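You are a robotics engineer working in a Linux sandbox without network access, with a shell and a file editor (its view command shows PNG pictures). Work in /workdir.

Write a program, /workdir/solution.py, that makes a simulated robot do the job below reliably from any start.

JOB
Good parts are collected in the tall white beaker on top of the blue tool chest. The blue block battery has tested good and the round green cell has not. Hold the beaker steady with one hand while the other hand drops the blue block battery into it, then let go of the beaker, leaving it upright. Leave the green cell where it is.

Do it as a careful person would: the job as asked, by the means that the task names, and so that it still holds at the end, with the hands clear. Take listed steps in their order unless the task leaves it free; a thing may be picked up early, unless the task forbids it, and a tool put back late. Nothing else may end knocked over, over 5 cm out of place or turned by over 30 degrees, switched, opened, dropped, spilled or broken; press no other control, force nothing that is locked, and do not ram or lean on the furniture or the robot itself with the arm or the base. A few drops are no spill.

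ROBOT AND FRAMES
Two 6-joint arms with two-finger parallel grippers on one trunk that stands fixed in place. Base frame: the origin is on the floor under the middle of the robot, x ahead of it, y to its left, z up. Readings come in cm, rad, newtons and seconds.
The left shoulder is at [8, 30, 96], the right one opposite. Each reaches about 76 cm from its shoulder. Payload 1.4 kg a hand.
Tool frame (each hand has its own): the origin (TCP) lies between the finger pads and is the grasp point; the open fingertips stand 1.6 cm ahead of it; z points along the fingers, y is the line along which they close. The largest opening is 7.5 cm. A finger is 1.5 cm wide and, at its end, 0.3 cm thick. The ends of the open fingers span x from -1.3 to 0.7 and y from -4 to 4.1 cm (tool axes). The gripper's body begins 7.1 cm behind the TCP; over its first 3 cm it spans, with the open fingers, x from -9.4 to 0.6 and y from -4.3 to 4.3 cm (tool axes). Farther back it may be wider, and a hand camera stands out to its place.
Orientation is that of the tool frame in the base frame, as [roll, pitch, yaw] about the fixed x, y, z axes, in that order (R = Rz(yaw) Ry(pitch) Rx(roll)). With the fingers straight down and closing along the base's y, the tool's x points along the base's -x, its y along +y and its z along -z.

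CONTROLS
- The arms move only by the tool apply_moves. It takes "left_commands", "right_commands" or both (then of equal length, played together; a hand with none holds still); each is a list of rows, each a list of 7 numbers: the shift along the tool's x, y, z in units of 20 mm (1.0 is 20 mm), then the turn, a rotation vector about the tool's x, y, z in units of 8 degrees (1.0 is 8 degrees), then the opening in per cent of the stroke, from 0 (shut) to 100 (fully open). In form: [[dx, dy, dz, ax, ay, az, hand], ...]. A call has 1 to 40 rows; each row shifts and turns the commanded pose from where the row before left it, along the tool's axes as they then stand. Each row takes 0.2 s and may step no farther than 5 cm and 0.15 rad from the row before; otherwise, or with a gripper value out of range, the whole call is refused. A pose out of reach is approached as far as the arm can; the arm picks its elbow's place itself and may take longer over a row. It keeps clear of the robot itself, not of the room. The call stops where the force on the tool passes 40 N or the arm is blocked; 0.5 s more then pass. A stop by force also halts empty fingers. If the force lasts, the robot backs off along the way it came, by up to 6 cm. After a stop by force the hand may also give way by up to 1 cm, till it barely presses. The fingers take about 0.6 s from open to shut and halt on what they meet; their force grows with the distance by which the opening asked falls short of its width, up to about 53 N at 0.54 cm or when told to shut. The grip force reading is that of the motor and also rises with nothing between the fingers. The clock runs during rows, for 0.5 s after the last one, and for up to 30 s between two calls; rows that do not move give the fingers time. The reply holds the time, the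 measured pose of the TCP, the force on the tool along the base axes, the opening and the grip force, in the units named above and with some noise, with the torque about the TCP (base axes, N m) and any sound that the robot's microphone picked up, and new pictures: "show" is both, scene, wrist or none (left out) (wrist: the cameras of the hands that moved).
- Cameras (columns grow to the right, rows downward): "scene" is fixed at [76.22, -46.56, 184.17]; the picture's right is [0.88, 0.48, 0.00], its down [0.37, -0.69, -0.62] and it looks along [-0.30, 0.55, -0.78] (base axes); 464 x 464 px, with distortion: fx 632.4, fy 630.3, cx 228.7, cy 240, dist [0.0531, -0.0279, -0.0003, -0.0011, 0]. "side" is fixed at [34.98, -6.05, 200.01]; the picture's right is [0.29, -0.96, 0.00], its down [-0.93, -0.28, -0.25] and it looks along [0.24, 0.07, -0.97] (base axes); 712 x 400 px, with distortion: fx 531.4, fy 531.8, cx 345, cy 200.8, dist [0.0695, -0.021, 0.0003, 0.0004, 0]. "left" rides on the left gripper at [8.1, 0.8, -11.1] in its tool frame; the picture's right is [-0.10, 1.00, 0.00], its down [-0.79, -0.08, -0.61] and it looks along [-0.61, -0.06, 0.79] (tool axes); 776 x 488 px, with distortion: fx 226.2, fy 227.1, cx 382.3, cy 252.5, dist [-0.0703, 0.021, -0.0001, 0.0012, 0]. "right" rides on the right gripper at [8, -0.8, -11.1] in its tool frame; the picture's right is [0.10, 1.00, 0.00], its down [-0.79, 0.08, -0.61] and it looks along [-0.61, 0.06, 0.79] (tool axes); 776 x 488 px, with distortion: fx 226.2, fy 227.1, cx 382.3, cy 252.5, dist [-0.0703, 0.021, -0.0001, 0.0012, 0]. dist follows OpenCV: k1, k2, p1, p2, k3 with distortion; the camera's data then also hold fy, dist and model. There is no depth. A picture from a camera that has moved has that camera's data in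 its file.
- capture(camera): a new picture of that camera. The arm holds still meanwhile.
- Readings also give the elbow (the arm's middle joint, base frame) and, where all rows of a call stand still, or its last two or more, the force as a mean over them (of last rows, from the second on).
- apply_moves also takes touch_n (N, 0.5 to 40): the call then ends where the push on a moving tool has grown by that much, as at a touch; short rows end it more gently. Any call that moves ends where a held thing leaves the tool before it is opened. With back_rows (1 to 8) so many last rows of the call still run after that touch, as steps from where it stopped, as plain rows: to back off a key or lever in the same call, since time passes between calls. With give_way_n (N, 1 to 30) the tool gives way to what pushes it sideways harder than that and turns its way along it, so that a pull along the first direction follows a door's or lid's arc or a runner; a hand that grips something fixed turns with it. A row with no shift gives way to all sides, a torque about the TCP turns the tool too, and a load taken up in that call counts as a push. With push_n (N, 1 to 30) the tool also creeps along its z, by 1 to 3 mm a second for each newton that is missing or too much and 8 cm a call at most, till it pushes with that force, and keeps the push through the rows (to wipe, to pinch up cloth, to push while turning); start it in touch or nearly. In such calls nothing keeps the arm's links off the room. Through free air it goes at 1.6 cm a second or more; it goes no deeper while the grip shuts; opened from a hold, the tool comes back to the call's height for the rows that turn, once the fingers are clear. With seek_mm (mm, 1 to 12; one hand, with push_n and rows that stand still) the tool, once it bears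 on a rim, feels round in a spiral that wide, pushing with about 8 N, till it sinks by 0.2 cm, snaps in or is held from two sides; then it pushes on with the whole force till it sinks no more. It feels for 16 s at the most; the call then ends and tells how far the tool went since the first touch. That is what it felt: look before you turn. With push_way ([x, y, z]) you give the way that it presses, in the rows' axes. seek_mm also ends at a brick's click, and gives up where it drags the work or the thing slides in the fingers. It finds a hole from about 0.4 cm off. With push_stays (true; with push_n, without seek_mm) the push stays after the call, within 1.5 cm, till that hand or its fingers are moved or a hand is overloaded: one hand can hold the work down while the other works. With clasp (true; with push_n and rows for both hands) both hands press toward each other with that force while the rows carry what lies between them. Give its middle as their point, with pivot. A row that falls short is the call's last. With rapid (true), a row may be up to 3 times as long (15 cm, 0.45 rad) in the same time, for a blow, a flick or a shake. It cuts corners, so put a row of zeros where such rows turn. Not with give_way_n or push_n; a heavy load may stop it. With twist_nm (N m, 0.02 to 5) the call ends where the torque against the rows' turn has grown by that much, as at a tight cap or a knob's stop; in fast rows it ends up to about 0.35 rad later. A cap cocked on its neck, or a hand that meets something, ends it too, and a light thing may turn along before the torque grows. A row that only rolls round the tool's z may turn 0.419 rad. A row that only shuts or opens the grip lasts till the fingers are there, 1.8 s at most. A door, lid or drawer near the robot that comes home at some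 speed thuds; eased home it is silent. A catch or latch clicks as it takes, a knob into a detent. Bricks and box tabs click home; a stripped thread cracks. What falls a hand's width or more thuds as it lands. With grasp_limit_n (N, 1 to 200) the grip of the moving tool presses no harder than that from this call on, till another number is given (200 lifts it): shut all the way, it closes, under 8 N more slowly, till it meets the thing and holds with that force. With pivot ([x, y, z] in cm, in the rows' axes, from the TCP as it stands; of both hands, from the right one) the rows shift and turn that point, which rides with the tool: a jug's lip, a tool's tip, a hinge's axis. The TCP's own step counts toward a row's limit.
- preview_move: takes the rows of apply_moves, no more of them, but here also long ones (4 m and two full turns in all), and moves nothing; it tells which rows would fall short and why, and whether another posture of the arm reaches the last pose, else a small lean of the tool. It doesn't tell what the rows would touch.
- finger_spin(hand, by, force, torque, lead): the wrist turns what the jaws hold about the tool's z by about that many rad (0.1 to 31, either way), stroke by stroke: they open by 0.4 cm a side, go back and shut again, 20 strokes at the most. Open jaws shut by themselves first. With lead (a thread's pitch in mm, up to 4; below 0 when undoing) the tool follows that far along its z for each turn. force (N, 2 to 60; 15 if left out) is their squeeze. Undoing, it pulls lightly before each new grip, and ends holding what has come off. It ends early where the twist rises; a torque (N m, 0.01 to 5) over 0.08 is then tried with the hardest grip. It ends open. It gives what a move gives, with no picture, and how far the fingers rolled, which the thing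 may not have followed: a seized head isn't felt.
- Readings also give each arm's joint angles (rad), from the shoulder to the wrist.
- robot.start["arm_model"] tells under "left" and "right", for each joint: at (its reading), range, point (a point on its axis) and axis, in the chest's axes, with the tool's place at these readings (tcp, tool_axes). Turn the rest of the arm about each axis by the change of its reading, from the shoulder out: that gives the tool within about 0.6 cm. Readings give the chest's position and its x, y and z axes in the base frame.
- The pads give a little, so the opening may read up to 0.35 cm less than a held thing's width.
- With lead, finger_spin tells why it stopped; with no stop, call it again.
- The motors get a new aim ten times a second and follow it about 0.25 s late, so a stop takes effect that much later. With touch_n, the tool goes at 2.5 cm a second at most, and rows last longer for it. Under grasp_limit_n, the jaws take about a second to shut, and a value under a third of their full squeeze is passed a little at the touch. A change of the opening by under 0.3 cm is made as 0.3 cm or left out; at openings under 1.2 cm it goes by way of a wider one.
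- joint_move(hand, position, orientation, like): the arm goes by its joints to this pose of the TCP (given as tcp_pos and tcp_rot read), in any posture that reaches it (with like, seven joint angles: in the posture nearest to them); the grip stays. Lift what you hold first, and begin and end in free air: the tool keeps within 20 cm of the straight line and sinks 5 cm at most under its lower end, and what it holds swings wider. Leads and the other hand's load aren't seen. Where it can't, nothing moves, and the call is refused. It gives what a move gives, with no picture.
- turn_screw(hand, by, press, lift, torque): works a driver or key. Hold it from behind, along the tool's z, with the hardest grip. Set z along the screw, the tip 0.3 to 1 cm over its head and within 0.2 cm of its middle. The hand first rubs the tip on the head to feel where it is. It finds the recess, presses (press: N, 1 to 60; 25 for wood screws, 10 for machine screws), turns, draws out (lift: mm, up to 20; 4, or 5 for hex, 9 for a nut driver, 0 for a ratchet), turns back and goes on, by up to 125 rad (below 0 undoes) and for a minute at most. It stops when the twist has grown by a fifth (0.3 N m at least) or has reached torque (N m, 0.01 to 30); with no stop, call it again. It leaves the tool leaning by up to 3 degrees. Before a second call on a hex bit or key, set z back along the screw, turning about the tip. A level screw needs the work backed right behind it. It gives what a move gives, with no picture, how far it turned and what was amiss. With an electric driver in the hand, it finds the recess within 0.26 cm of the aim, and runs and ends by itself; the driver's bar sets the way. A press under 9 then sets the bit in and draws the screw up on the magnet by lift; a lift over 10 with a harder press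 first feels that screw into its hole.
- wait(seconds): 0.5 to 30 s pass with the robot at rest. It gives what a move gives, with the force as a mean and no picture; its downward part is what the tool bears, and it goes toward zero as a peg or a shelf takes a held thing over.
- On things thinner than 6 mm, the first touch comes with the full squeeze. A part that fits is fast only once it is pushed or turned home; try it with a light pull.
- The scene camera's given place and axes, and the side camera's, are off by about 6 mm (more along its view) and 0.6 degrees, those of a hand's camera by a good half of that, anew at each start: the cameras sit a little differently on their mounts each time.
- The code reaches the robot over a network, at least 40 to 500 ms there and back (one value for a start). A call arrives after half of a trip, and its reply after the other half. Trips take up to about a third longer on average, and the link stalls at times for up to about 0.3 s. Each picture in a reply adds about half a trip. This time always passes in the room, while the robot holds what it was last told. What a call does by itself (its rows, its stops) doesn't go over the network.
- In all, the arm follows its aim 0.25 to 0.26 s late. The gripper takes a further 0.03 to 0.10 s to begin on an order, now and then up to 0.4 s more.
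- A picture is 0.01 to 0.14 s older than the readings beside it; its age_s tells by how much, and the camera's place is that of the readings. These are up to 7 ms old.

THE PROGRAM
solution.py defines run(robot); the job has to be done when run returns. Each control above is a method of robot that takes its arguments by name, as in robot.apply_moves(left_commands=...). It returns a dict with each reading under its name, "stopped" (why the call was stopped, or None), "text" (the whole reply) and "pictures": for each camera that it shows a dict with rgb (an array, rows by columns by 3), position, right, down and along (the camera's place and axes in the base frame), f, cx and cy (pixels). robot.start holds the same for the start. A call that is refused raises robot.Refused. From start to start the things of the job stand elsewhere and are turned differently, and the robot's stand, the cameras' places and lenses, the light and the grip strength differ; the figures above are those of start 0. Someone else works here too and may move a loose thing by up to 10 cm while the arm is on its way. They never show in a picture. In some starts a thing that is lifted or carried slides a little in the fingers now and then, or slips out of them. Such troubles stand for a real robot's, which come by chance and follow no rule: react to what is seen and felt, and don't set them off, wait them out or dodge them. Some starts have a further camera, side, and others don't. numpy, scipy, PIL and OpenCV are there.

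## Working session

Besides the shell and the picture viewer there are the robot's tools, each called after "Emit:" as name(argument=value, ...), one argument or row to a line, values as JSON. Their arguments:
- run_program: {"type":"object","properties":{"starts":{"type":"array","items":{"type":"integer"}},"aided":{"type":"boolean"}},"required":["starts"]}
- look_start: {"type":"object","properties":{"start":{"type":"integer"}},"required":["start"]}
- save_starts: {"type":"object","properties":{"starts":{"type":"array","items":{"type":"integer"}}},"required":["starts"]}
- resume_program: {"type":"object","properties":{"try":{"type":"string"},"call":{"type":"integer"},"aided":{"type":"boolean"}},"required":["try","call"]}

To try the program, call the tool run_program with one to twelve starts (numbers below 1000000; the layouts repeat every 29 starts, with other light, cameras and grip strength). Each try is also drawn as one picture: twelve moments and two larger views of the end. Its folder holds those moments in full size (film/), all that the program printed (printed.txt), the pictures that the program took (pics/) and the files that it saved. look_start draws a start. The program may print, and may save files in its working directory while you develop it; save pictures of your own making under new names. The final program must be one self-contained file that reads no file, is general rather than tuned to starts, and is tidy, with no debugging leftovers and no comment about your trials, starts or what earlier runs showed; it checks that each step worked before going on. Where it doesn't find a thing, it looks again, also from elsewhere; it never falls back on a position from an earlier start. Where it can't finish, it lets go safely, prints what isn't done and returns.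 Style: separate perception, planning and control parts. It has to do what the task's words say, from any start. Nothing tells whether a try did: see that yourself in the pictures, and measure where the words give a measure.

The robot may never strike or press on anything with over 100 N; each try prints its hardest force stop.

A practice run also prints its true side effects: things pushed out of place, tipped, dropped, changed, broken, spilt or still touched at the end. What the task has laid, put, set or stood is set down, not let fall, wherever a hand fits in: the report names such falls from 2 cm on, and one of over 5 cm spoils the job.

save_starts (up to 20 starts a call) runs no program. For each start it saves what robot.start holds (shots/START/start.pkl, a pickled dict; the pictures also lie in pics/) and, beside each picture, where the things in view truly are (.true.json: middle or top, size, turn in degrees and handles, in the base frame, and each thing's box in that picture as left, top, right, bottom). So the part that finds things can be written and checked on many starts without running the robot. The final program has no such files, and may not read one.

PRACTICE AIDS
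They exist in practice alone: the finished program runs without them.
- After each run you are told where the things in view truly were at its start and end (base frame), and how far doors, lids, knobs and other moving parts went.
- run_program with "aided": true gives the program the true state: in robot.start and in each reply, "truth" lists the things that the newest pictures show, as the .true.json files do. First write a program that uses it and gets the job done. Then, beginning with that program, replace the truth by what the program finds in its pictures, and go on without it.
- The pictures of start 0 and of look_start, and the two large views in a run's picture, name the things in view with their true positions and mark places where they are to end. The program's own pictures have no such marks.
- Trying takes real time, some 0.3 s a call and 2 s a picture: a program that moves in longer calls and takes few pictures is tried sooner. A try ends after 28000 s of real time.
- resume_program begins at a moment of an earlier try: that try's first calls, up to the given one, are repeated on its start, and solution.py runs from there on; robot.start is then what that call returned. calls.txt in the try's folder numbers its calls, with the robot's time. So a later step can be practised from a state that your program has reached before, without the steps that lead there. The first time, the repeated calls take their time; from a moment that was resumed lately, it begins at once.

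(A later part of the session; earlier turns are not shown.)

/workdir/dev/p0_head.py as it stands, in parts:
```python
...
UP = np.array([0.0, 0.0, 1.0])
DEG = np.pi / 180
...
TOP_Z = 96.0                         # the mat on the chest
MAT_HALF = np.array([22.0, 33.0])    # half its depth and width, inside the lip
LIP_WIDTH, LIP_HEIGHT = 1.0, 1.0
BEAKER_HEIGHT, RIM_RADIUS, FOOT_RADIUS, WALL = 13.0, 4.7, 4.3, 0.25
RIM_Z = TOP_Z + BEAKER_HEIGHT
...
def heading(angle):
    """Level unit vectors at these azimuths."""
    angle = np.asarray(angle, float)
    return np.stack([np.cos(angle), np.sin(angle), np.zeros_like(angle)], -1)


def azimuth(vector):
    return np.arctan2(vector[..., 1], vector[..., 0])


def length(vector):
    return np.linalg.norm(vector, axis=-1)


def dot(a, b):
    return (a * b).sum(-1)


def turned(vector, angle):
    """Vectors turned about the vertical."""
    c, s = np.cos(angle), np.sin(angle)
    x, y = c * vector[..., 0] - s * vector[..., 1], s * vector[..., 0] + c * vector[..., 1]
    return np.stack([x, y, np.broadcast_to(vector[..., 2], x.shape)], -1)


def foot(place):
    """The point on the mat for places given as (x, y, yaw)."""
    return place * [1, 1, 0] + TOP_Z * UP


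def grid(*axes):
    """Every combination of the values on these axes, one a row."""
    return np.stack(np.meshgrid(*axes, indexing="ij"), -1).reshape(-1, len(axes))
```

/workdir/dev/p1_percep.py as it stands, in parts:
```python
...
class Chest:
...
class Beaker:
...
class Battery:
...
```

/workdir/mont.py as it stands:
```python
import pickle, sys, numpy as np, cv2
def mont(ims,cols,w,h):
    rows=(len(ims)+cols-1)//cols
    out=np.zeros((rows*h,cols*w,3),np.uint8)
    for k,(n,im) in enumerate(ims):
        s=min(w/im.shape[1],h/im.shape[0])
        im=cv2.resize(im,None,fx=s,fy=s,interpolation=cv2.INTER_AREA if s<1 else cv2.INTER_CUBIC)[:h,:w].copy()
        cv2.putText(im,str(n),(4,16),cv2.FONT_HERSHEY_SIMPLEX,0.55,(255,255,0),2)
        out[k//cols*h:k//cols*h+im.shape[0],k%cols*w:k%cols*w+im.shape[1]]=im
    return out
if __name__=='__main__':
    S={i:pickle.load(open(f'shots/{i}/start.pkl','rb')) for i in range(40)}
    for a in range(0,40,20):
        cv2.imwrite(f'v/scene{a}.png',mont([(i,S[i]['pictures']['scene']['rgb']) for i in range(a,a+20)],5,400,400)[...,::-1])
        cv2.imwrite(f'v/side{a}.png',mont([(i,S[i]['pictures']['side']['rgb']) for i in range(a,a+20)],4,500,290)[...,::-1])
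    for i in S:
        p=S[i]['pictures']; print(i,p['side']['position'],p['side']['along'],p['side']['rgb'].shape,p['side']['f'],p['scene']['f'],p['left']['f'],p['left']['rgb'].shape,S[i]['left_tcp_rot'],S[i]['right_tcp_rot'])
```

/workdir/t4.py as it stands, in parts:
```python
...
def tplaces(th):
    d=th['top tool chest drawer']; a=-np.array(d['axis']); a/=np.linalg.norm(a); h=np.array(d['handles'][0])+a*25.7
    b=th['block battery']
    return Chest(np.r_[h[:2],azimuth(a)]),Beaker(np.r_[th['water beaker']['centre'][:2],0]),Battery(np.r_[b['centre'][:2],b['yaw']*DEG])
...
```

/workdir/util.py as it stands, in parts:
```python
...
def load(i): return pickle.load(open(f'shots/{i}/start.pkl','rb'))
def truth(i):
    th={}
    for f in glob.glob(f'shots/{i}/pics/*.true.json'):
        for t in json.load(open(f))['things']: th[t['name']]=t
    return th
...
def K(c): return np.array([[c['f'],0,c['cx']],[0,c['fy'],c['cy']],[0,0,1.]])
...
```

View /workdir/v/a.png

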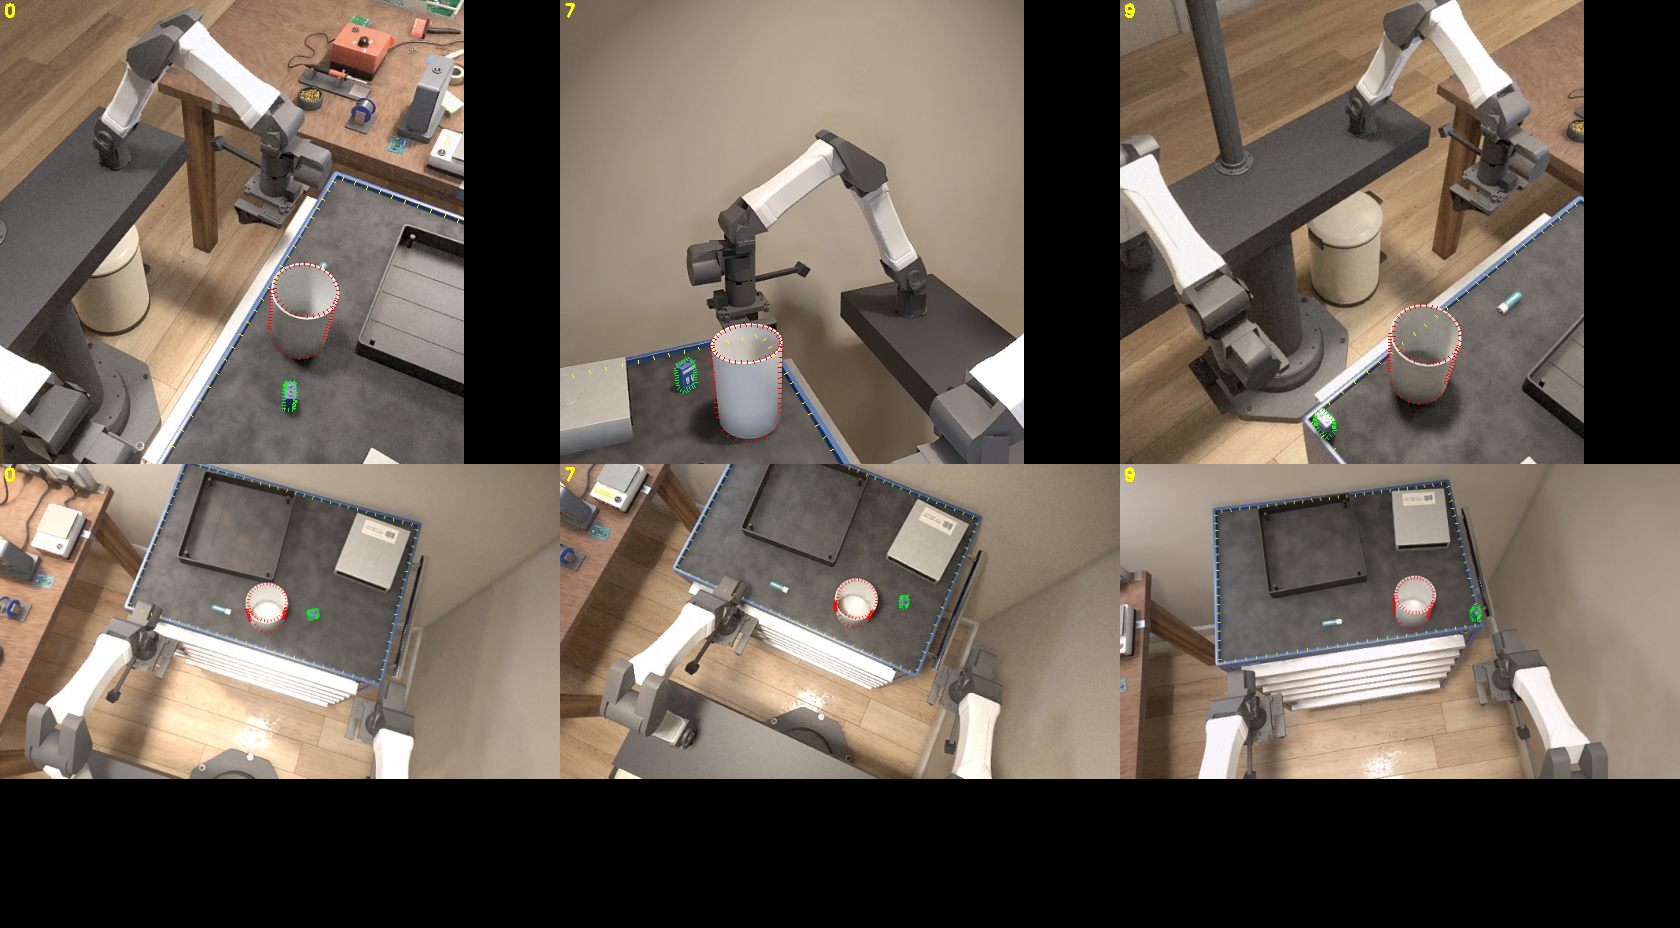

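```bash
cd /workdir; cat > dev/p2_plan.py <<'E'
# ======================================================================================
# Planning
# ======================================================================================

STROKE = 7.5
# Rows of balls that fill a finger: z, half thickness, radius and the x of each ball, in tool axes.
FINGER_ROWS = ((0.9, 0.2, 0.7, (0,)), (-0.3, 0.25, 0.7, (0, -1)), (-1.7, 0.4, 0.75, (-0.1, -1.2, -2.3)),
               (-3.2, 0.7, 0.95, (-0.3, -2, -3.6)), (-4.7, 1.05, 1.2, (-0.5, -2.2, -3.9, -5.5)),
               (-6.2, 1.15, 1.35, (-0.6, -2.5, -4.4, -6.3, -8.2)))
FINGER_BALLS = np.array([(x, side * half, z, radius) for z, half, radius, xs in FINGER_ROWS
                         for x in xs for side in (-1, 1)])
BODY_BALLS = np.array([(x, y, -8.5, 1.7) for x in (-0.8, -3.2, -5.6, -8) for y in (-3, -1, 1, 3)]
                      + [(-8.3, 0, -10.8, 1.7)] + [(-4.4, 0, z, 3.2) for z in (-11, -14, -17)])
CAMERA_BALLS = np.array([(x, 0.06 * x + 0.3, 0.1 * x - 12.9, 0.8) for x in (0, 1.6, 3.2, 4.8, 6.4)]
                        + [(8.7, 0.85, -12, 1.8)])
FINGERS = slice(0, len(FINGER_BALLS))
NOT_FINGERS = slice(FINGERS.stop, None)
CAMERA = slice(FINGERS.stop + len(BODY_BALLS), FINGERS.stop + len(BODY_BALLS) + len(CAMERA_BALLS))


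def tool_axes(bearing, tilt, roll=0.0):
    """Tool axes as columns, for fingers that point along a bearing, tilted up from straight down."""
    bearing, tilt, roll = np.broadcast_arrays(bearing, tilt, roll)
    z = np.sin(tilt)[..., None] * heading(bearing) - np.cos(tilt)[..., None] * UP
    level = heading(bearing + np.pi / 2)
    y = np.cos(roll)[..., None] * level + np.sin(roll)[..., None] * np.cross(z, level)
    return np.stack([np.cross(y, z), y, z], -1)


class Arm:
    """One arm's kinematics. Its error is how far the six joints and the base lie from their readings."""
    OFFSET, UPPER, FORE, CRANK, WRIST = 2.0, 26.4, 25.226, 0.2402, 7.4
    TOOL = np.array([4.4, 0.0, 16.63])

    def __init__(self, side, model, chest_position):
        self.side = side
        self.mirror = 1.0 if side == "left" else -1.0
        self.limits = np.delete(model["range"], 2, 0).T
        self.base = np.add(chest_position, model["point"][0] * np.array([1, 1, 0]))
        self.error = np.zeros(9)

    def chain(self, joints, error):
        """The tool's place and axes, and the points and directions along the arm."""
        q = joints + error[..., :6]
        out, across = heading(-self.mirror * q[..., 0]), heading(np.pi / 2 - self.mirror * q[..., 0])

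        def leaning(angle):
            return np.sin(angle)[..., None] * out + np.cos(angle)[..., None] * UP

        shoulder = self.base + error[..., 6:] + self.OFFSET * out
        elbow = shoulder + self.UPPER * leaning(q[..., 1])
        knuckle = elbow + self.FORE * leaning(q[..., 1] + q[..., 2] - self.CRANK)
        ahead = leaning(q[..., 1:4].sum(-1))
        under = np.cross(across, ahead)
        wrist = knuckle + self.WRIST * ahead
        swing, roll = self.mirror * (q[..., 4:5] - np.pi / 2), -self.mirror * q[..., 5:6]
        z = np.cos(swing) * ahead + np.sin(swing) * across
        x = np.cos(roll) * under + np.sin(roll) * np.cross(z, under)
        axes = np.stack([x, np.cross(z, x), z], -1)
        return wrist + axes @ self.TOOL, axes, (shoulder, elbow, knuckle, wrist, ahead, under, across)

    def pose(self, joints):
        """Where the tool truly is at these joint readings."""
        return self.chain(joints, self.error)[:2]

    def read_pose(self, joints):
        """Where the robot takes the tool to be at these joint readings."""
        return self.chain(joints, np.zeros(9))[:2]

    def solve(self, position, axes, spare=0.4):
        """Joint readings that put the tool truly at a pose, and whether it is reached with room to spare."""
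        wrist = position - axes @ self.TOOL - self.base - self.error[6:]
        bearing = azimuth(wrist)
        out, across = heading(bearing), heading(bearing + np.pi / 2)
        x, z = axes[..., 0], axes[..., 2]
        pitch = np.arctan2(dot(z, out), z[..., 2]) % (2 * np.pi)
        under = np.cos(pitch)[..., None] * out - np.sin(pitch)[..., None] * UP
        far = dot(wrist, out) - self.OFFSET - self.WRIST * np.sin(pitch)
        high = wrist[..., 2] - self.WRIST * np.cos(pitch)
        span = np.hypot(far, high)
        bend = np.arccos(np.clip((span ** 2 - self.UPPER ** 2 - self.FORE ** 2)
                                 / (2 * self.UPPER * self.FORE), -1, 1))
        lift = np.arctan2(far, high) - np.arctan2(self.FORE * np.sin(bend), self.UPPER + self.FORE * np.cos(bend))
        joints = np.stack([-self.mirror * bearing, lift, bend + self.CRANK, pitch - lift - bend - self.CRANK,
                           np.pi / 2 + self.mirror * np.arcsin(np.clip(dot(z, across), -1, 1)),
                           -self.mirror * np.arctan2(dot(x, np.cross(z, under)), dot(x, under))], -1)
        joints = joints - self.error[:6]
        inside = np.minimum(joints - self.limits[0], self.limits[1] - joints).min(-1)
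        return joints, ((self.UPPER + self.FORE - span > spare) & (inside > 0.15 * spare)
                        & (joints[..., 2] > self.CRANK + 0.03))

    def bearing_to(self, place):
        return azimuth(place - self.base)

    def balls(self, joints, opening):
        """Balls (x, y, z, radius) that fill the hand and the arm."""
        position, axes, (shoulder, elbow, knuckle, wrist, ahead, under, across) = self.chain(joints, self.error)
        hand = np.vstack([FINGER_BALLS, BODY_BALLS, CAMERA_BALLS * [1, self.mirror, 1, 1]])
        apart = np.zeros((len(hand), 3))
        apart[FINGERS, 1] = np.sign(FINGER_BALLS[:, 1]) / 2
        local = hand[:, :3] + apart * np.asarray(opening)[..., None, None]
        forearm = knuckle - elbow
        crank = 5.5 * np.cross(forearm, across) / self.FORE
        links = ([(wrist - 4.5 * under, 3.4), (wrist - 7.5 * under, 3.6), (wrist - 5 * under - 3.5 * ahead, 2.8),
                  (knuckle, 4.2), (elbow, 5.0)]
                 + [(elbow + t * forearm + (1 - t) * crank, 3.8) for t in (0.15, 0.35, 0.55, 0.75)]
                 + [(shoulder + t * (elbow - shoulder), 3.8) for t in (0.25, 0.5, 0.75)])
        centres = np.concatenate([position[..., None, :] + local @ np.swapaxes(axes, -1, -2),
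                                  np.stack([centre for centre, _ in links], -2)], -2)
        return with_radius(centres, np.r_[hand[:, 3], [radius for _, radius in links]])


def with_radius(centres, radius):
    return np.concatenate([centres, np.broadcast_to(radius, centres.shape[:-1])[..., None]], -1)


def battery_balls(battery):
    """Balls that fill the battery as it rests on the mat."""
    half = np.array(battery.size) / 2
    local = grid(*(np.linspace(0.85 - h, h - 0.85, round(h / 0.75)) for h in half)) + half * UP
    return with_radius(foot(battery.place) + turned(local, battery.place[2]), 1.1)


def ball_gap(balls, others):
    """The smallest gap between each set of balls and one other set."""
    a, b = balls[..., :3] - others[0, :3], others[:, :3] - others[0, :3]
    squares = dot(a, a)[..., None] + dot(b, b) - 2 * a @ b.T
    return ((np.sqrt(np.maximum(squares, 0)) - others[:, 3]).min(-1) - balls[..., 3]).min(-1)


def box_distance(points, low, high):
    outside = np.maximum(np.subtract(low, points), points - high)
    return length(np.maximum(outside, 0)) + np.minimum(outside.max(-1), 0)


def beaker_gap(balls, beaker):
    """The smallest gap between each set of balls and the beaker's wall."""
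    height = balls[..., 2] - TOP_Z
    radius = np.interp(height, [0, BEAKER_HEIGHT], [FOOT_RADIUS, RIM_RADIUS]) - WALL / 2
    distance = np.hypot(length(balls[..., :2] - beaker.place[:2]) - radius, np.maximum(height - BEAKER_HEIGHT, 0))
    return (distance - WALL / 2 - balls[..., 3]).min(-1)


def furniture_gap(balls, chest):
    """The smallest gap between each set of balls and the chest with its lip and handles."""
    local = chest.local(balls[..., :3])
    depth, width = MAT_HALF + LIP_WIDTH
    body = box_distance(local, (-depth, -width, -TOP_Z), (depth, width, 0))
    handles = box_distance(local, (-depth - 4, -width - 7, -TOP_Z), (depth, width, -3.5))
    off_lip = np.abs((np.abs(local[..., :2]) - MAT_HALF).max(-1) - LIP_WIDTH / 2) - LIP_WIDTH / 2
    lip = np.hypot(np.maximum(off_lip, 0), np.maximum(local[..., 2] - LIP_HEIGHT, 0))
    return (np.minimum(np.minimum(body, handles), lip) - balls[..., 3]).min(-1)


def room_gap(balls, chest):
    """Like furniture_gap, but also for the walls and for what is stored on the back of the top."""
    local = chest.local(balls[..., NOT_FINGERS, :3])
    stored = box_distance(local, (-7, -MAT_HALF[1], 0), (*MAT_HALF, 4))
    walls = np.minimum(MAT_HALF[0] + 3 - local[..., 0], local[..., 1] + MAT_HALF[1] + 32)
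    return np.minimum(furniture_gap(balls, chest), (np.minimum(stored, walls) - balls[..., NOT_FINGERS, 3]).min(-1))


def shortfall(gap, wanted):
    """A cost that rises as a gap shrinks below the wanted one."""
    return np.maximum(1 - gap / wanted, 0) ** 2


@dataclass
class Stance:
    """A pose of one hand, with the way it comes in and what it costs."""
    position: np.ndarray
    axes: np.ndarray
    way_out: np.ndarray
    opening: float
    cost: float

    def backed(self, distance):
        return self.position + distance * self.way_out, self.axes


def reachable(arm, position, axes, way_out, distances, spare):
    """Joint readings along each way out, and which poses are in reach all along it."""
    points = position[:, None] + np.array(distances)[:, None] * way_out[:, None]
    joints, ok = arm.solve(points, axes[:, None], spare)
    return joints, np.flatnonzero(ok.all(1))


def ranked(position, axes, way_out, opening, cost):
    opening = np.broadcast_to(opening, cost.shape)
    return [Stance(position[i], axes[i], way_out[i], opening[i], cost[i])
            for i in np.argsort(cost) if np.isfinite(cost[i])]


def pick_stances(arm, chest, beaker, battery, obstacles, spare=0.4):
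    """Ways to take the battery by two opposite faces, best first."""
    quarter, skew, tilt, play = grid(range(4), np.array([0, -8, 8, -16, 16]) * DEG,
                                     np.arange(25, 86, 5) * DEG, [3.0, 2.0]).T
    bearing = battery.place[2] + quarter * np.pi / 2 + skew
    axes = tool_axes(bearing, tilt)
    width = np.where(quarter % 2, *battery.size[:2])
    tip_drop = 1.6 * np.cos(tilt) + 0.7 * np.sin(tilt)
    height = np.maximum(battery.size[2] - 1.3, tip_drop + 0.3)
    position = foot(battery.place) + height[:, None] * UP - 0.3 * heading(bearing)
    way_out = -axes[..., 2] + 0.3 * UP
    way_out /= length(way_out)[:, None]
    joints, keep = reachable(arm, position, axes, way_out, (0, 2.5, 5), spare)
    opening = np.minimum(width + play, STROKE)
    balls = arm.balls(joints[keep], opening[keep, None])
    under = np.minimum(room_gap(balls, chest) + 10, furniture_gap(balls[..., NOT_FINGERS, :], chest)).min(1)
    room = room_gap(balls, chest).min(1)
    around = np.minimum(beaker_gap(balls, beaker), ball_gap(balls, obstacles) - 0.5).min(1)
    cost = np.full(len(tilt), np.inf)
    cost[keep] = np.where((under > 0.6) & (around > 0.6) & (room > 0),
                          3 * shortfall(under, 3) + 4 * shortfall(around, 2.5), np.inf)
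    cost += (skew / (12 * DEG)) ** 2 + 0.2 * (3 - play) + 0.3 * (width - 1.75) + stretch_cost(arm, joints[:, 0])
    return ranked(position, axes, way_out, opening, cost)


def stretch_cost(arm, joints):
    """Prefers a bent elbow and a wrist that is not swung far."""
    return shortfall(joints[..., 2] - arm.CRANK, 0.7) + 0.3 * (joints[..., 4] - np.pi / 2) ** 2


def pinch_stances(arm, chest, beaker, obstacles, spare=0.4):
    """Ways to pinch the beaker's wall, with the fingers coming down on the rim along it, best first."""
    side, swing, tilt = grid([-1, 1], np.arange(-60, 61, 10) * DEG, np.arange(45, 76, 3) * DEG).T
    bearing = arm.bearing_to(beaker.place) + swing
    axes = tool_axes(bearing, tilt)
    tip_depth = np.interp(tilt, np.array([55, 75]) * DEG, [2.1, 1.4])
    chord = tip_depth * np.tan(tilt) + 0.4
    sag = RIM_RADIUS - WALL - np.sqrt((RIM_RADIUS - WALL) ** 2 - (chord / 2) ** 2)
    tip = (foot(beaker.place) + (BEAKER_HEIGHT - tip_depth)[:, None] * UP + (chord / 2 - 0.4)[:, None] * heading(bearing)
           + (side * (RIM_RADIUS - 0.03 - (WALL + sag) / 2))[:, None] * axes[..., 1])
    position = tip - axes @ [0.6, 0, 1.5]
    way_out = np.cos(0.5) * UP - np.sin(0.5) * heading(bearing)
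    joints, keep = reachable(arm, position, axes, way_out, (0, 2, 4), spare)
    opening = WALL + sag + 1.8
    balls = arm.balls(joints[keep], opening[keep, None])
    around = np.minimum(room_gap(balls, chest), ball_gap(balls, obstacles)).min(1)
    cost = np.full(len(tilt), np.inf)
    cost[keep] = np.where(around > 1, 3 * shortfall(around, 3), np.inf)
    cost += (np.maximum(tilt - 55 * DEG, 0) / (14 * DEG)) ** 2 + stretch_cost(arm, joints[:, 0])
    return ranked(position, axes, way_out, opening, cost)


class DropPlanner:
    """Ways to bring a held battery into the beaker's mouth; load is its balls in tool axes."""
    HOVER = 4.5

    def __init__(self, arm, chest, beaker, load, opening, spare=0.4):
        swing, tilt, short, aside, rise = grid(
            np.arange(-45, 46, 15) * DEG, np.arange(50, 111, 7.5) * DEG, [0, 0.8, 1.6], [-1, 0, 1],
            [-0.5, 0.5, 1.5, 2.5]).T
        bearing = arm.bearing_to(beaker.place) + swing
        axes = tool_axes(bearing, tilt)
        middle = foot(beaker.place) - short[:, None] * heading(bearing) + aside[:, None] * axes[..., 1]
        position = middle - (axes @ load[:, :3].mean(0)) * [1, 1, 0] + (BEAKER_HEIGHT + rise)[:, None] * UP
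        way_out = np.cos(0.25) * UP - np.sin(0.25) * heading(bearing)
        joints, keep = reachable(arm, position, axes, way_out, (0, self.HOVER), spare)
        balls = arm.balls(joints[keep, 0], opening)
        held = with_radius(position[keep, None] + load[:, :3] @ np.swapaxes(axes[keep], 1, 2), load[:, 3])
        inside = RIM_RADIUS - WALL - (length(held[..., :2] - beaker.place[:2]) + held[..., 3]).max(1)
        around = np.minimum(beaker_gap(balls, beaker), room_gap(balls, chest))
        fall = (held[..., 2] - held[..., 3]).min(1) - RIM_Z
        cost = (4 * shortfall(inside, 2.2) + 3 * shortfall(around, 1.8) + 0.25 * (fall + 3)
                + 0.5 * stretch_cost(arm, joints[keep, 0]))
        good = np.flatnonzero((inside > 0.7) & (around > 0.8))
        good = good[np.argsort(cost[good])][:400]
        self.poses = position[keep][good], axes[keep][good], way_out[keep][good]
        self.opening, self.cost = opening, cost[good]
        falling = held[good] - [0, 0, 3, 0]
        self.balls = np.concatenate([balls[good, :CAMERA.stop + 4], held[good], falling], 1)

    def stances(self, holder_balls):
        """The ways that keep clear of the holding hand, best first."""
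        if not len(self.cost):
            return []
        gap = ball_gap(self.balls, holder_balls[:CAMERA.stop + 4])
        return ranked(*self.poses, self.opening, np.where(gap > 0.9, self.cost + 5 * shortfall(gap, 2.5), np.inf))


def load_of(stance, battery):
    """The battery's balls in the axes of the tool that takes it in this stance."""
    balls = battery_balls(battery)
    return with_radius((balls[:, :3] - stance.position) @ stance.axes, balls[:, 3])


E
cat > t5.py <<'E'
from t4 import *
exec(open('dev/p2_plan.py').read())
import time
def tilt(s): return np.arccos(-s.axes[2,2])/DEG
def brg(s): return azimuth(s.axes[:,2])/DEG
FAR=np.array([[0,0,300,1.]])
for i in range(29):
    s=load(i); C,B,T=tplaces(truth(i)); C.place[:2]+=0.35*heading(C.place[2])[:2]
    A={h:Arm(h,s['arm_model'][h],s['chest position']) for h in('left','right')}
    t0=time.time(); line=f'{i:2d} '
    for ho,dr in(('left','right'),('right','left')):
        P=pinch_stances(A[ho],C,B,battery_balls(T)); K=pick_stances(A[dr],C,B,T,FAR)
        line+=f'| hold {ho[0]} d={length((B.place-A[ho].base)[:2]):.0f}/{length((B.place-A[dr].base)[:2]):.0f}/{length((T.place-A[dr].base)[:2]):.0f} '
        line+=(f'pinch {tilt(P[0]):.0f} ' if P else 'NOPINCH ')+(f'pick {tilt(K[0]):.0f} c{K[0].cost:.1f} ' if K else 'NOPICK ')
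        if K: ld=load_of(K[0],T)
        else: ld=load_of(Stance(foot(T.place)+3.2*UP,tool_axes(T.place[2],50*DEG),0,0,0),T)
        D=DropPlanner(A[dr],C,B,ld,2.8); best=None
        for p in P[:40]:
            hb=A[ho].balls(A[ho].solve(p.position,p.axes)[0],0.8); d=D.stances(hb)
            if d and (best is None or p.cost+d[0].cost<best[0]): best=(p.cost+d[0].cost,p,d[0],hb)
        if best:
            c,p,d,hb=best; K2=pick_stances(A[dr],C,B,T,hb); g=ball_gap(A[dr].balls(A[dr].solve(d.position,d.axes)[0],2.8),hb)
            line+=f'=> c{c:.1f} pinch {brg(p)-A[ho].bearing_to(B.place)/DEG:.0f}/{tilt(p):.0f} drop {brg(d)-A[dr].bearing_to(B.place)/DEG:.0f}/{tilt(d):.0f} z{d.position[2]-109:.1f} gap {g:.1f} '+(f'pick2 c{K2[0].cost:.1f} ' if K2 else 'NOPICK2 ')
        else: line+=f'=> none ({len(D.cost)} drops) '
    print(line,f'{time.time()-t0:.1f}s')
E
python3 t5.py
```

```text
 0 | hold l d=62/65/63 pinch 60 pick 50 c1.4 => c1.4 pinch -10/63 drop 15/72 z1.5 gap 1.8 pick2 c1.4 | hold r d=65/62/70 pinch 66 NOPICK => c2.1 pinch 0/66 drop -30/72 z1.5 gap 1.7 NOPICK2  3.5s
 1 | hold l d=64/62/55 pinch 63 pick 45 c0.1 => c2.0 pinch 20/63 drop 30/72 z1.5 gap 1.5 pick2 c0.1 | hold r d=62/64/68 pinch 60 pick 65 c0.5 => c1.2 pinch 10/63 drop -30/80 z1.5 gap 2.2 NOPICK2  4.1s
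 2 | hold l d=63/63/58 pinch 63 pick 45 c0.0 => c1.9 pinch 10/63 drop 30/72 z1.5 gap 1.8 pick2 c0.0 | hold r d=63/63/71 pinch 63 NOPICK => c1.6 pinch 0/63 drop -30/72 z1.5 gap 1.8 NOPICK2  2.9s
 3 | hold l d=69/54/52 NOPINCH pick 65 c1.7 => none (400 drops) | hold r d=54/69/75 pinch 51 NOPICK => c1.5 pinch 10/51 drop 0/80 z1.5 gap 1.5 NOPICK2  0.9s
 4 | hold l d=65/60/61 pinch 66 pick 50 c5.3 => c2.0 pinch 20/66 drop 30/72 z1.5 gap 2.1 pick2 c5.3 | hold r d=60/65/73 pinch 57 NOPICK => c1.4 pinch 10/60 drop -15/72 z1.5 gap 1.7 NOPICK2  3.3s
 5 | hold l d=70/55/56 NOPINCH pick 60 c0.3 => none (400 drops) | hold r d=55/70/79 pinch 54 NOPICK => c1.8 pinch 10/54 drop 0/80 z1.5 gap 2.0 NOPICK2  0.7s
 6 | hold l d=68/59/63 pinch 72 pick 50 c0.6 => c3.1 pinch 20/72 drop 30/72 z1.5 gap 2.0 pick2 c0.6 | hold r d=59/68/85 pinch 57 NOPICK => c1.6 pinch -10/57 drop -15/80 z1.5 gap 1.4 NOPICK2  1.7s
 7 | hold l d=54/56/57 pinch 51 pick 45 c0.0 => c0.9 pinch -10/51 drop 15/65 z1.5 gap 2.0 pick2 c0.0 | hold r d=56/54/65 pinch 54 NOPICK => c0.8 pinch 10/54 drop -30/65 z1.5 gap 2.2 NOPICK2  4.5s
 8 | hold l d=59/55/65 pinch 57 pick 55 c1.6 => c0.5 pinch -10/57 drop 30/65 z1.5 gap 2.4 pick2 c1.6 | hold r d=55/59/77 pinch 54 NOPICK => c0.7 pinch 10/54 drop -30/65 z1.5 gap 2.1 NOPICK2  4.2s
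 9 | hold l d=72/61/55 NOPINCH pick 40 c0.0 => none (355 drops) | hold r d=61/72/80 pinch 60 NOPICK => c2.2 pinch 0/60 drop -15/88 z2.5 gap 1.9 NOPICK2  0.7s
10 | hold l d=77/64/55 NOPINCH pick 50 c0.3 => none (325 drops) | hold r d=64/77/71 pinch 63 pick 75 c1.5 => c4.0 pinch 0/66 drop -15/110 z2.5 gap 1.7 pick2 c3.6  0.3s
11 | hold l d=62/59/52 pinch 60 pick 65 c0.1 => c1.1 pinch 0/63 drop 30/72 z1.5 gap 1.9 pick2 c0.1 | hold r d=59/62/66 pinch 57 pick 70 c0.2 => c0.8 pinch 0/57 drop -30/72 z1.5 gap 1.8 NOPICK2  4.6s
12 | hold l d=48/59/55 pinch 45 pick 40 c0.0 => c1.1 pinch -10/45 drop 15/65 z1.5 gap 2.2 pick2 c0.0 | hold r d=59/48/65 pinch 57 pick 55 c4.3 => c0.5 pinch -10/57 drop -45/65 z1.5 gap 2.3 NOPICK2  4.6s
13 | hold l d=66/63/60 pinch 69 pick 55 c2.2 => c2.0 pinch 0/69 drop 30/72 z1.5 gap 1.8 pick2 c2.2 | hold r d=63/66/70 pinch 63 NOPICK => c1.8 pinch 0/63 drop -15/72 z1.5 gap 2.0 NOPICK2  2.8s
14 | hold l d=68/72/59 pinch 75 pick 60 c0.2 => c4.5 pinch 0/75 drop 15/95 z2.5 gap 1.7 pick2 c0.2 | hold r d=72/68/66 NOPINCH pick 65 c0.0 => none (198 drops)  0.3s
15 | hold l d=48/82/69 pinch 45 pick 75 c0.0 => none (0 drops) | hold r d=82/48/42 NOPINCH pick 25 c0.3 => none (400 drops)  0.4s
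16 | hold l d=42/73/86 pinch 45 NOPICK => c2.1 pinch -10/45 drop 0/95 z2.5 gap 1.3 NOPICK2 | hold r d=73/42/57 NOPINCH NOPICK => none (400 drops)  0.7s
17 | hold l d=66/53/54 pinch 69 pick 40 c0.6 => c2.0 pinch 10/69 drop 45/65 z1.5 gap 2.2 pick2 c0.6 | hold r d=53/66/77 pinch 48 NOPICK => c1.0 pinch 10/48 drop -15/72 z1.5 gap 1.9 NOPICK2  2.7s
18 | hold l d=62/54/53 pinch 60 pick 55 c1.1 => c0.9 pinch 10/60 drop 45/65 z1.5 gap 2.1 pick2 c1.1 | hold r d=54/62/69 pinch 51 NOPICK => c1.0 pinch 10/51 drop -15/72 z1.5 gap 1.9 NOPICK2  3.7s
19 | hold l d=55/63/57 pinch 54 pick 55 c0.2 => c0.9 pinch -10/54 drop 15/72 z1.5 gap 1.9 pick2 c0.2 | hold r d=63/55/60 pinch 63 pick 65 c1.7 => c0.9 pinch 0/63 drop -45/72 z1.5 gap 2.3 NOPICK2  3.6s
20 | hold l d=67/59/51 pinch 69 pick 30 c0.0 => c3.3 pinch 10/69 drop 30/65 z1.5 gap 1.6 pick2 c0.0 | hold r d=59/67/72 pinch 57 pick 70 c2.8 => c0.9 pinch 10/60 drop -30/80 z1.5 gap 2.1 NOPICK2  2.5s
21 | hold l d=58/60/52 pinch 54 pick 55 c0.3 => c0.6 pinch -10/57 drop 30/72 z1.5 gap 2.3 pick2 c0.3 | hold r d=60/58/62 pinch 57 pick 65 c0.5 => c0.6 pinch 0/60 drop -45/72 z1.5 gap 2.3 NOPICK2  4.4s
22 | hold l d=56/66/61 pinch 54 pick 45 c0.3 => c1.4 pinch -0/51 drop 15/72 z1.5 gap 1.8 pick2 c0.3 | hold r d=66/56/66 pinch 69 NOPICK => c2.5 pinch -10/69 drop -30/65 z1.5 gap 1.8 NOPICK2  2.2s
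23 | hold l d=63/53/46 pinch 63 pick 25 c0.0 => c2.4 pinch 10/63 drop 0/88 z2.5 gap 1.4 pick2 c0.0 | hold r d=53/63/69 pinch 51 pick 75 c0.1 => c0.7 pinch -0/48 drop -30/72 z1.5 gap 1.9 NOPICK2  3.9s
24 | hold l d=50/57/53 pinch 45 pick 45 c0.2 => c0.9 pinch -10/45 drop 15/65 z1.5 gap 2.1 pick2 c0.2 | hold r d=57/50/68 pinch 54 NOPICK => c0.7 pinch 0/54 drop -30/65 z1.5 gap 1.9 NOPICK2  3.1s
25 | hold l d=64/60/55 pinch 63 pick 75 c0.5 => c1.5 pinch 10/63 drop 30/72 z1.5 gap 2.0 pick2 c0.5 | hold r d=60/64/69 pinch 57 pick 75 c1.0 => c0.9 pinch 0/60 drop -30/72 z1.5 gap 2.4 NOPICK2  3.2s
26 | hold l d=75/69/56 NOPINCH pick 45 c0.0 => none (160 drops) | hold r d=69/75/79 pinch 75 NOPICK => c5.6 pinch -10/75 drop -15/102 z2.5 gap 1.5 NOPICK2  0.2s
27 | hold l d=45/80/70 pinch 45 pick 75 c0.3 => none (0 drops) | hold r d=80/45/51 NOPINCH pick 45 c0.4 => none (400 drops)  0.4s
28 | hold l d=71/70/58 NOPINCH pick 45 c0.0 => none (134 drops) | hold r d=70/71/73 NOPINCH pick 85 c2.3 => none (132 drops)  0.2s
```

```bash
cd /workdir; cat > dev/p3_route.py <<'E'
def route(arm, start, goal, gap_of, margin):
    """Joint waypoints from start to goal that keep the margin, or None.

    gap_of(joints) gives the gap to everything around; close to either end less than the margin will do.
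    """
    ends = np.array([start, goal])
    end_gaps, end_points = gap_of(ends), arm.balls(ends, 0.0)[:, ::6, :3]

    def is_free(joints):
        points = arm.balls(joints, 0.0)[:, None, ::6, :3]
        travel = length(points - end_points).mean(-1)
        return gap_of(joints) >= np.minimum(margin, (end_gaps - 0.3 + 0.15 * travel).min(1))

    def leg_is_free(a, b):
        return is_free(np.linspace(a, b, 3 + int(length((b - a) * levers) / 1.2))).all()

    levers = np.array([50, 40, 35, 25, 18, 12])
    if leg_is_free(start, goal):
        return [goal]
    random = np.random.default_rng(0)
    for spread in (6, 12, 20):
        samples = (start + random.uniform(-0.1, 1.1, (500, 1)).clip(0, 1) * (goal - start)
                   + random.normal(0, spread, (500, 6)) * [1, 1.5, 1.5, 1, 0.5, 0.3] / levers)
        samples = samples[arm.solve(*arm.pose(samples), spare=0.6)[1] & (samples[:, 2] > arm.CRANK + 0.2)]
        nodes = np.vstack([ends, samples[is_free(samples)][:150]])
        legs = length((nodes[:, None] - nodes) * levers) + 3
        checked = set()
        for _ in range(400):
            before = shortest_path(legs, directed=False, indices=1, return_predecessors=True)[1]
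            if before[0] < 0:
                break
            way = [0]
            while way[-1] != 1:
                way.append(before[way[-1]])
            for a, b in zip(way, way[1:]):
                if (a, b) not in checked and not leg_is_free(nodes[a], nodes[b]):
                    legs[a, b] = legs[b, a] = np.inf
                    break
                checked.add((a, b))
            else:
                return list(nodes[way[1:]])
    return None


E
cat > dev/e2.py <<'E'
import pickle
from scipy.sparse.csgraph import shortest_path
class Hand:
    def __init__(s,robot,side):
        s.robot=robot; s.side=side; s.arm=Arm(side,robot.start['arm_model'][side],robot.start['chest position']); s.take(robot.start); s.aim=s.joints.copy(); s.opening=STROKE
    def take(s,r):
        s.reply=r; s.joints=np.delete(r[s.side+'_joint angles'],2); s.width=r[s.side+'_gripper_width']
    def follow(s,way,speed=14.,rest=2,**kw):
        way=np.array([s.aim,*way]); dense=np.vstack([np.linspace(a,b,30,endpoint=False) for a,b in zip(way,way[1:])]+[way[-1:]])
        p,R=s.arm.read_pose(dense); d=np.maximum(length(np.diff(p,axis=0))/speed,Rotation.from_matrix(np.swapaxes(R[:-1],1,2)@R[1:]).magnitude()/min(.5,speed/20))+1e-9
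        T=np.r_[0,np.cumsum(d)]; n=int(np.ceil(T[-1]/.2*1.25))+1; u=np.linspace(0,1,n+1); u=u-.25*np.sin(2*np.pi*u)/(2*np.pi)
        Q=np.stack([np.interp(u*T[-1],T,dense[:,k]) for k in range(6)],1); Q=np.vstack([Q]+[Q[-1:]]*rest); p,R=s.arm.read_pose(Q)
        rows=np.c_[np.einsum('nij,ni->nj',R[:-1],np.diff(p,axis=0))/2,Rotation.from_matrix(np.swapaxes(R[:-1],1,2)@R[1:]).as_rotvec()/(8*DEG),np.full(len(Q)-1,100*s.opening/STROKE)]
        for k in range(0,len(rows),40):
            s.take(s.robot.apply_moves(**{s.side+'_commands':rows[k:k+40].tolist()},**(kw if k+40>=len(rows) else {})))
            if s.reply['stopped']: print('STOP',s.reply['stopped'])
        s.aim=way[-1]
    def balls(s): return s.arm.balls(s.joints,s.width)
def run(robot):
    th={t['name']:t for t in robot.start['truth']['things']} if isinstance(robot.start['truth'],dict) else {t['name']:t for t in robot.start['truth']}
    d=th['top tool chest drawer']; a=-np.array(d['axis']); a/=np.linalg.norm(a); h=np.array(d['handles'][0])+a*26.05; b=th['block battery']
    C,B,T=Chest(np.r_[h[:2],azimuth(a)]),Beaker(np.r_[th['water beaker']['centre'][:2],0]),Battery(np.r_[b['centre'][:2],b['yaw']*DEG])
    H={s:Hand(robot,s) for s in('left','right')}; log=[]
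    def go(h,p,R,tag):
        o=H['left' if h.side=='right' else 'right']; ob=np.vstack([o.balls(),battery_balls(T)])
        def gap(q):
            bl=h.arm.balls(q,STROKE); return np.minimum(np.minimum(room_gap(bl,C),beaker_gap(bl,B)),ball_gap(bl,ob))
        q,ok=h.arm.solve(p,R)
        if not ok or gap(q[None])[0]<3: print('skip',tag,ok); return
        w=route(h.arm,h.aim,q,gap,4)
        if w is None: print('no route',tag); return
        h.follow(w,show='wrist'); r=h.reply
        log.append(dict(tag=tag,side=h.side,q=h.joints,aim=h.aim,width=h.width,pic=r['pictures'][h.side],other=o.joints,owidth=o.width,force=r[h.side+'_force']))
        print(h.side,tag,len(w),np.round((h.joints-h.aim)/DEG,1))
    def home(h,tag='home'):
        br=h.arm.bearing_to(B.place)+h.arm.mirror*.25; go(h,h.arm.base+34*heading(br)+24*UP,tool_axes(br,55*DEG),tag)
    for h in H.values(): home(h)
    FAR=np.array([[0,0,300,1.]])
    for h in H.values():
        br=h.arm.bearing_to(B.place); d=length((B.place-h.arm.base)[:2])
        go(h,h.arm.base+(d-14)*heading(br)+25*UP,tool_axes(br,60*DEG),'survey')
        P=pinch_stances(h.arm,C,B,FAR)
        h.opening=2.6
        if P:
            for k in(10,6.5): go(h,*P[0].backed(k),'pinch')
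        go(h,h.arm.base+(d-9)*heading(br)+20*UP,tool_axes(br-h.arm.mirror*.4,75*DEG),'drop')
        h.opening=4.75
        K=pick_stances(h.arm,C,B,T,FAR)
        if K:
            for k in(13,7): go(h,*K[0].backed(k),'pick')
        h.opening=STROKE
        home(h)
    pickle.dump(dict(log=log,things=[C.place,B.place,T.place],start={k:v for k,v in robot.start.items() if k!='pictures'}),open('log.pkl','wb'))
E
cat dev/p0_head.py dev/p1_percep.py dev/p2_plan.py dev/p3_route.py dev/e2.py > solution.py
cat > dry.py <<'E'
from util import *; import solution as S, sys
from scipy.spatial.transform import Rotation as Rot
class F:
    def __init__(s,i):
        s.start=load(i); s.start['truth']=list(truth(i).values()); s.st=dict(s.start); s.arm={h:S.Arm(h,s.start['arm_model'][h],s.start['chest position']) for h in('left','right')}
    def apply_moves(s,**k):
        for h,A in s.arm.items():
            if h+'_commands' in k:
                p,R=A.read_pose(np.delete(s.st[h+'_joint angles'],2))
                for r in np.array(k[h+'_commands']):
                    assert np.linalg.norm(r[:3])*2<5 and np.linalg.norm(r[3:6])*8*S.DEG<.15,r
                    p=p+R@r[:3]*2; R=R@Rot.from_rotvec(r[3:6]*8*S.DEG).as_matrix()
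                s.st[h+'_joint angles']=np.insert(A.solve(p,R)[0],2,0); print(len(k[h+'_commands']),end=' ')
        return dict(s.st)
for i in sys.argv[1:]: S.run(F(int(i)))
E
time python3 dry.py 1 16; rm -f log.pkl
```

```text
19 left home 1 [ 0.  0.  0.  0.  0. -0.]
19 right home 1 [ 0.  0.  0.  0. -0.  0.]
12 left survey 1 [-0.  0. -0.  0.  0. -0.]
skip pinch False
skip pinch False
9 left drop 1 [-0.  0. -0.  0.  0. -0.]
15 left pick 2 [-0.  0. -0.  0.  0. -0.]
skip pick True
21 left home 2 [-0.  0.  0. -0.  0. -0.]
11 right survey 1 [ 0.  0.  0.  0. -0.  0.]
skip pinch False
9 right pinch 1 [ 0.  0.  0.  0. -0.  0.]
8 right drop 1 [-0.  0. -0.  0. -0.  0.]
skip pick False
11 right pick 1 [-0.  0. -0.  0. -0. -0.]
14 right home 1 [-0. -0.  0. -0. -0. -0.]
16 left home 1 [0. 0. 0. 0. 0. 0.]
20 right home 1 [-0.  0. -0. -0. -0.  0.]
8 left survey 1 [ 0.  0. -0.  0.  0.  0.]
8 left pinch 1 [0. 0. 0. 0. 0. 0.]
5 left pinch 1 [ 0.  0.  0.  0.  0. -0.]
11 left drop 1 [ 0.  0. -0.  0.  0. -0.]
13 left home 1 [ 0.  0. -0.  0.  0. -0.]
skip survey False
skip drop False
4 right home 1 [-0.  0. -0. -0.  0.  0.]
real	0m2.023s
user	0m1.585s
sys	0m0.332s
```

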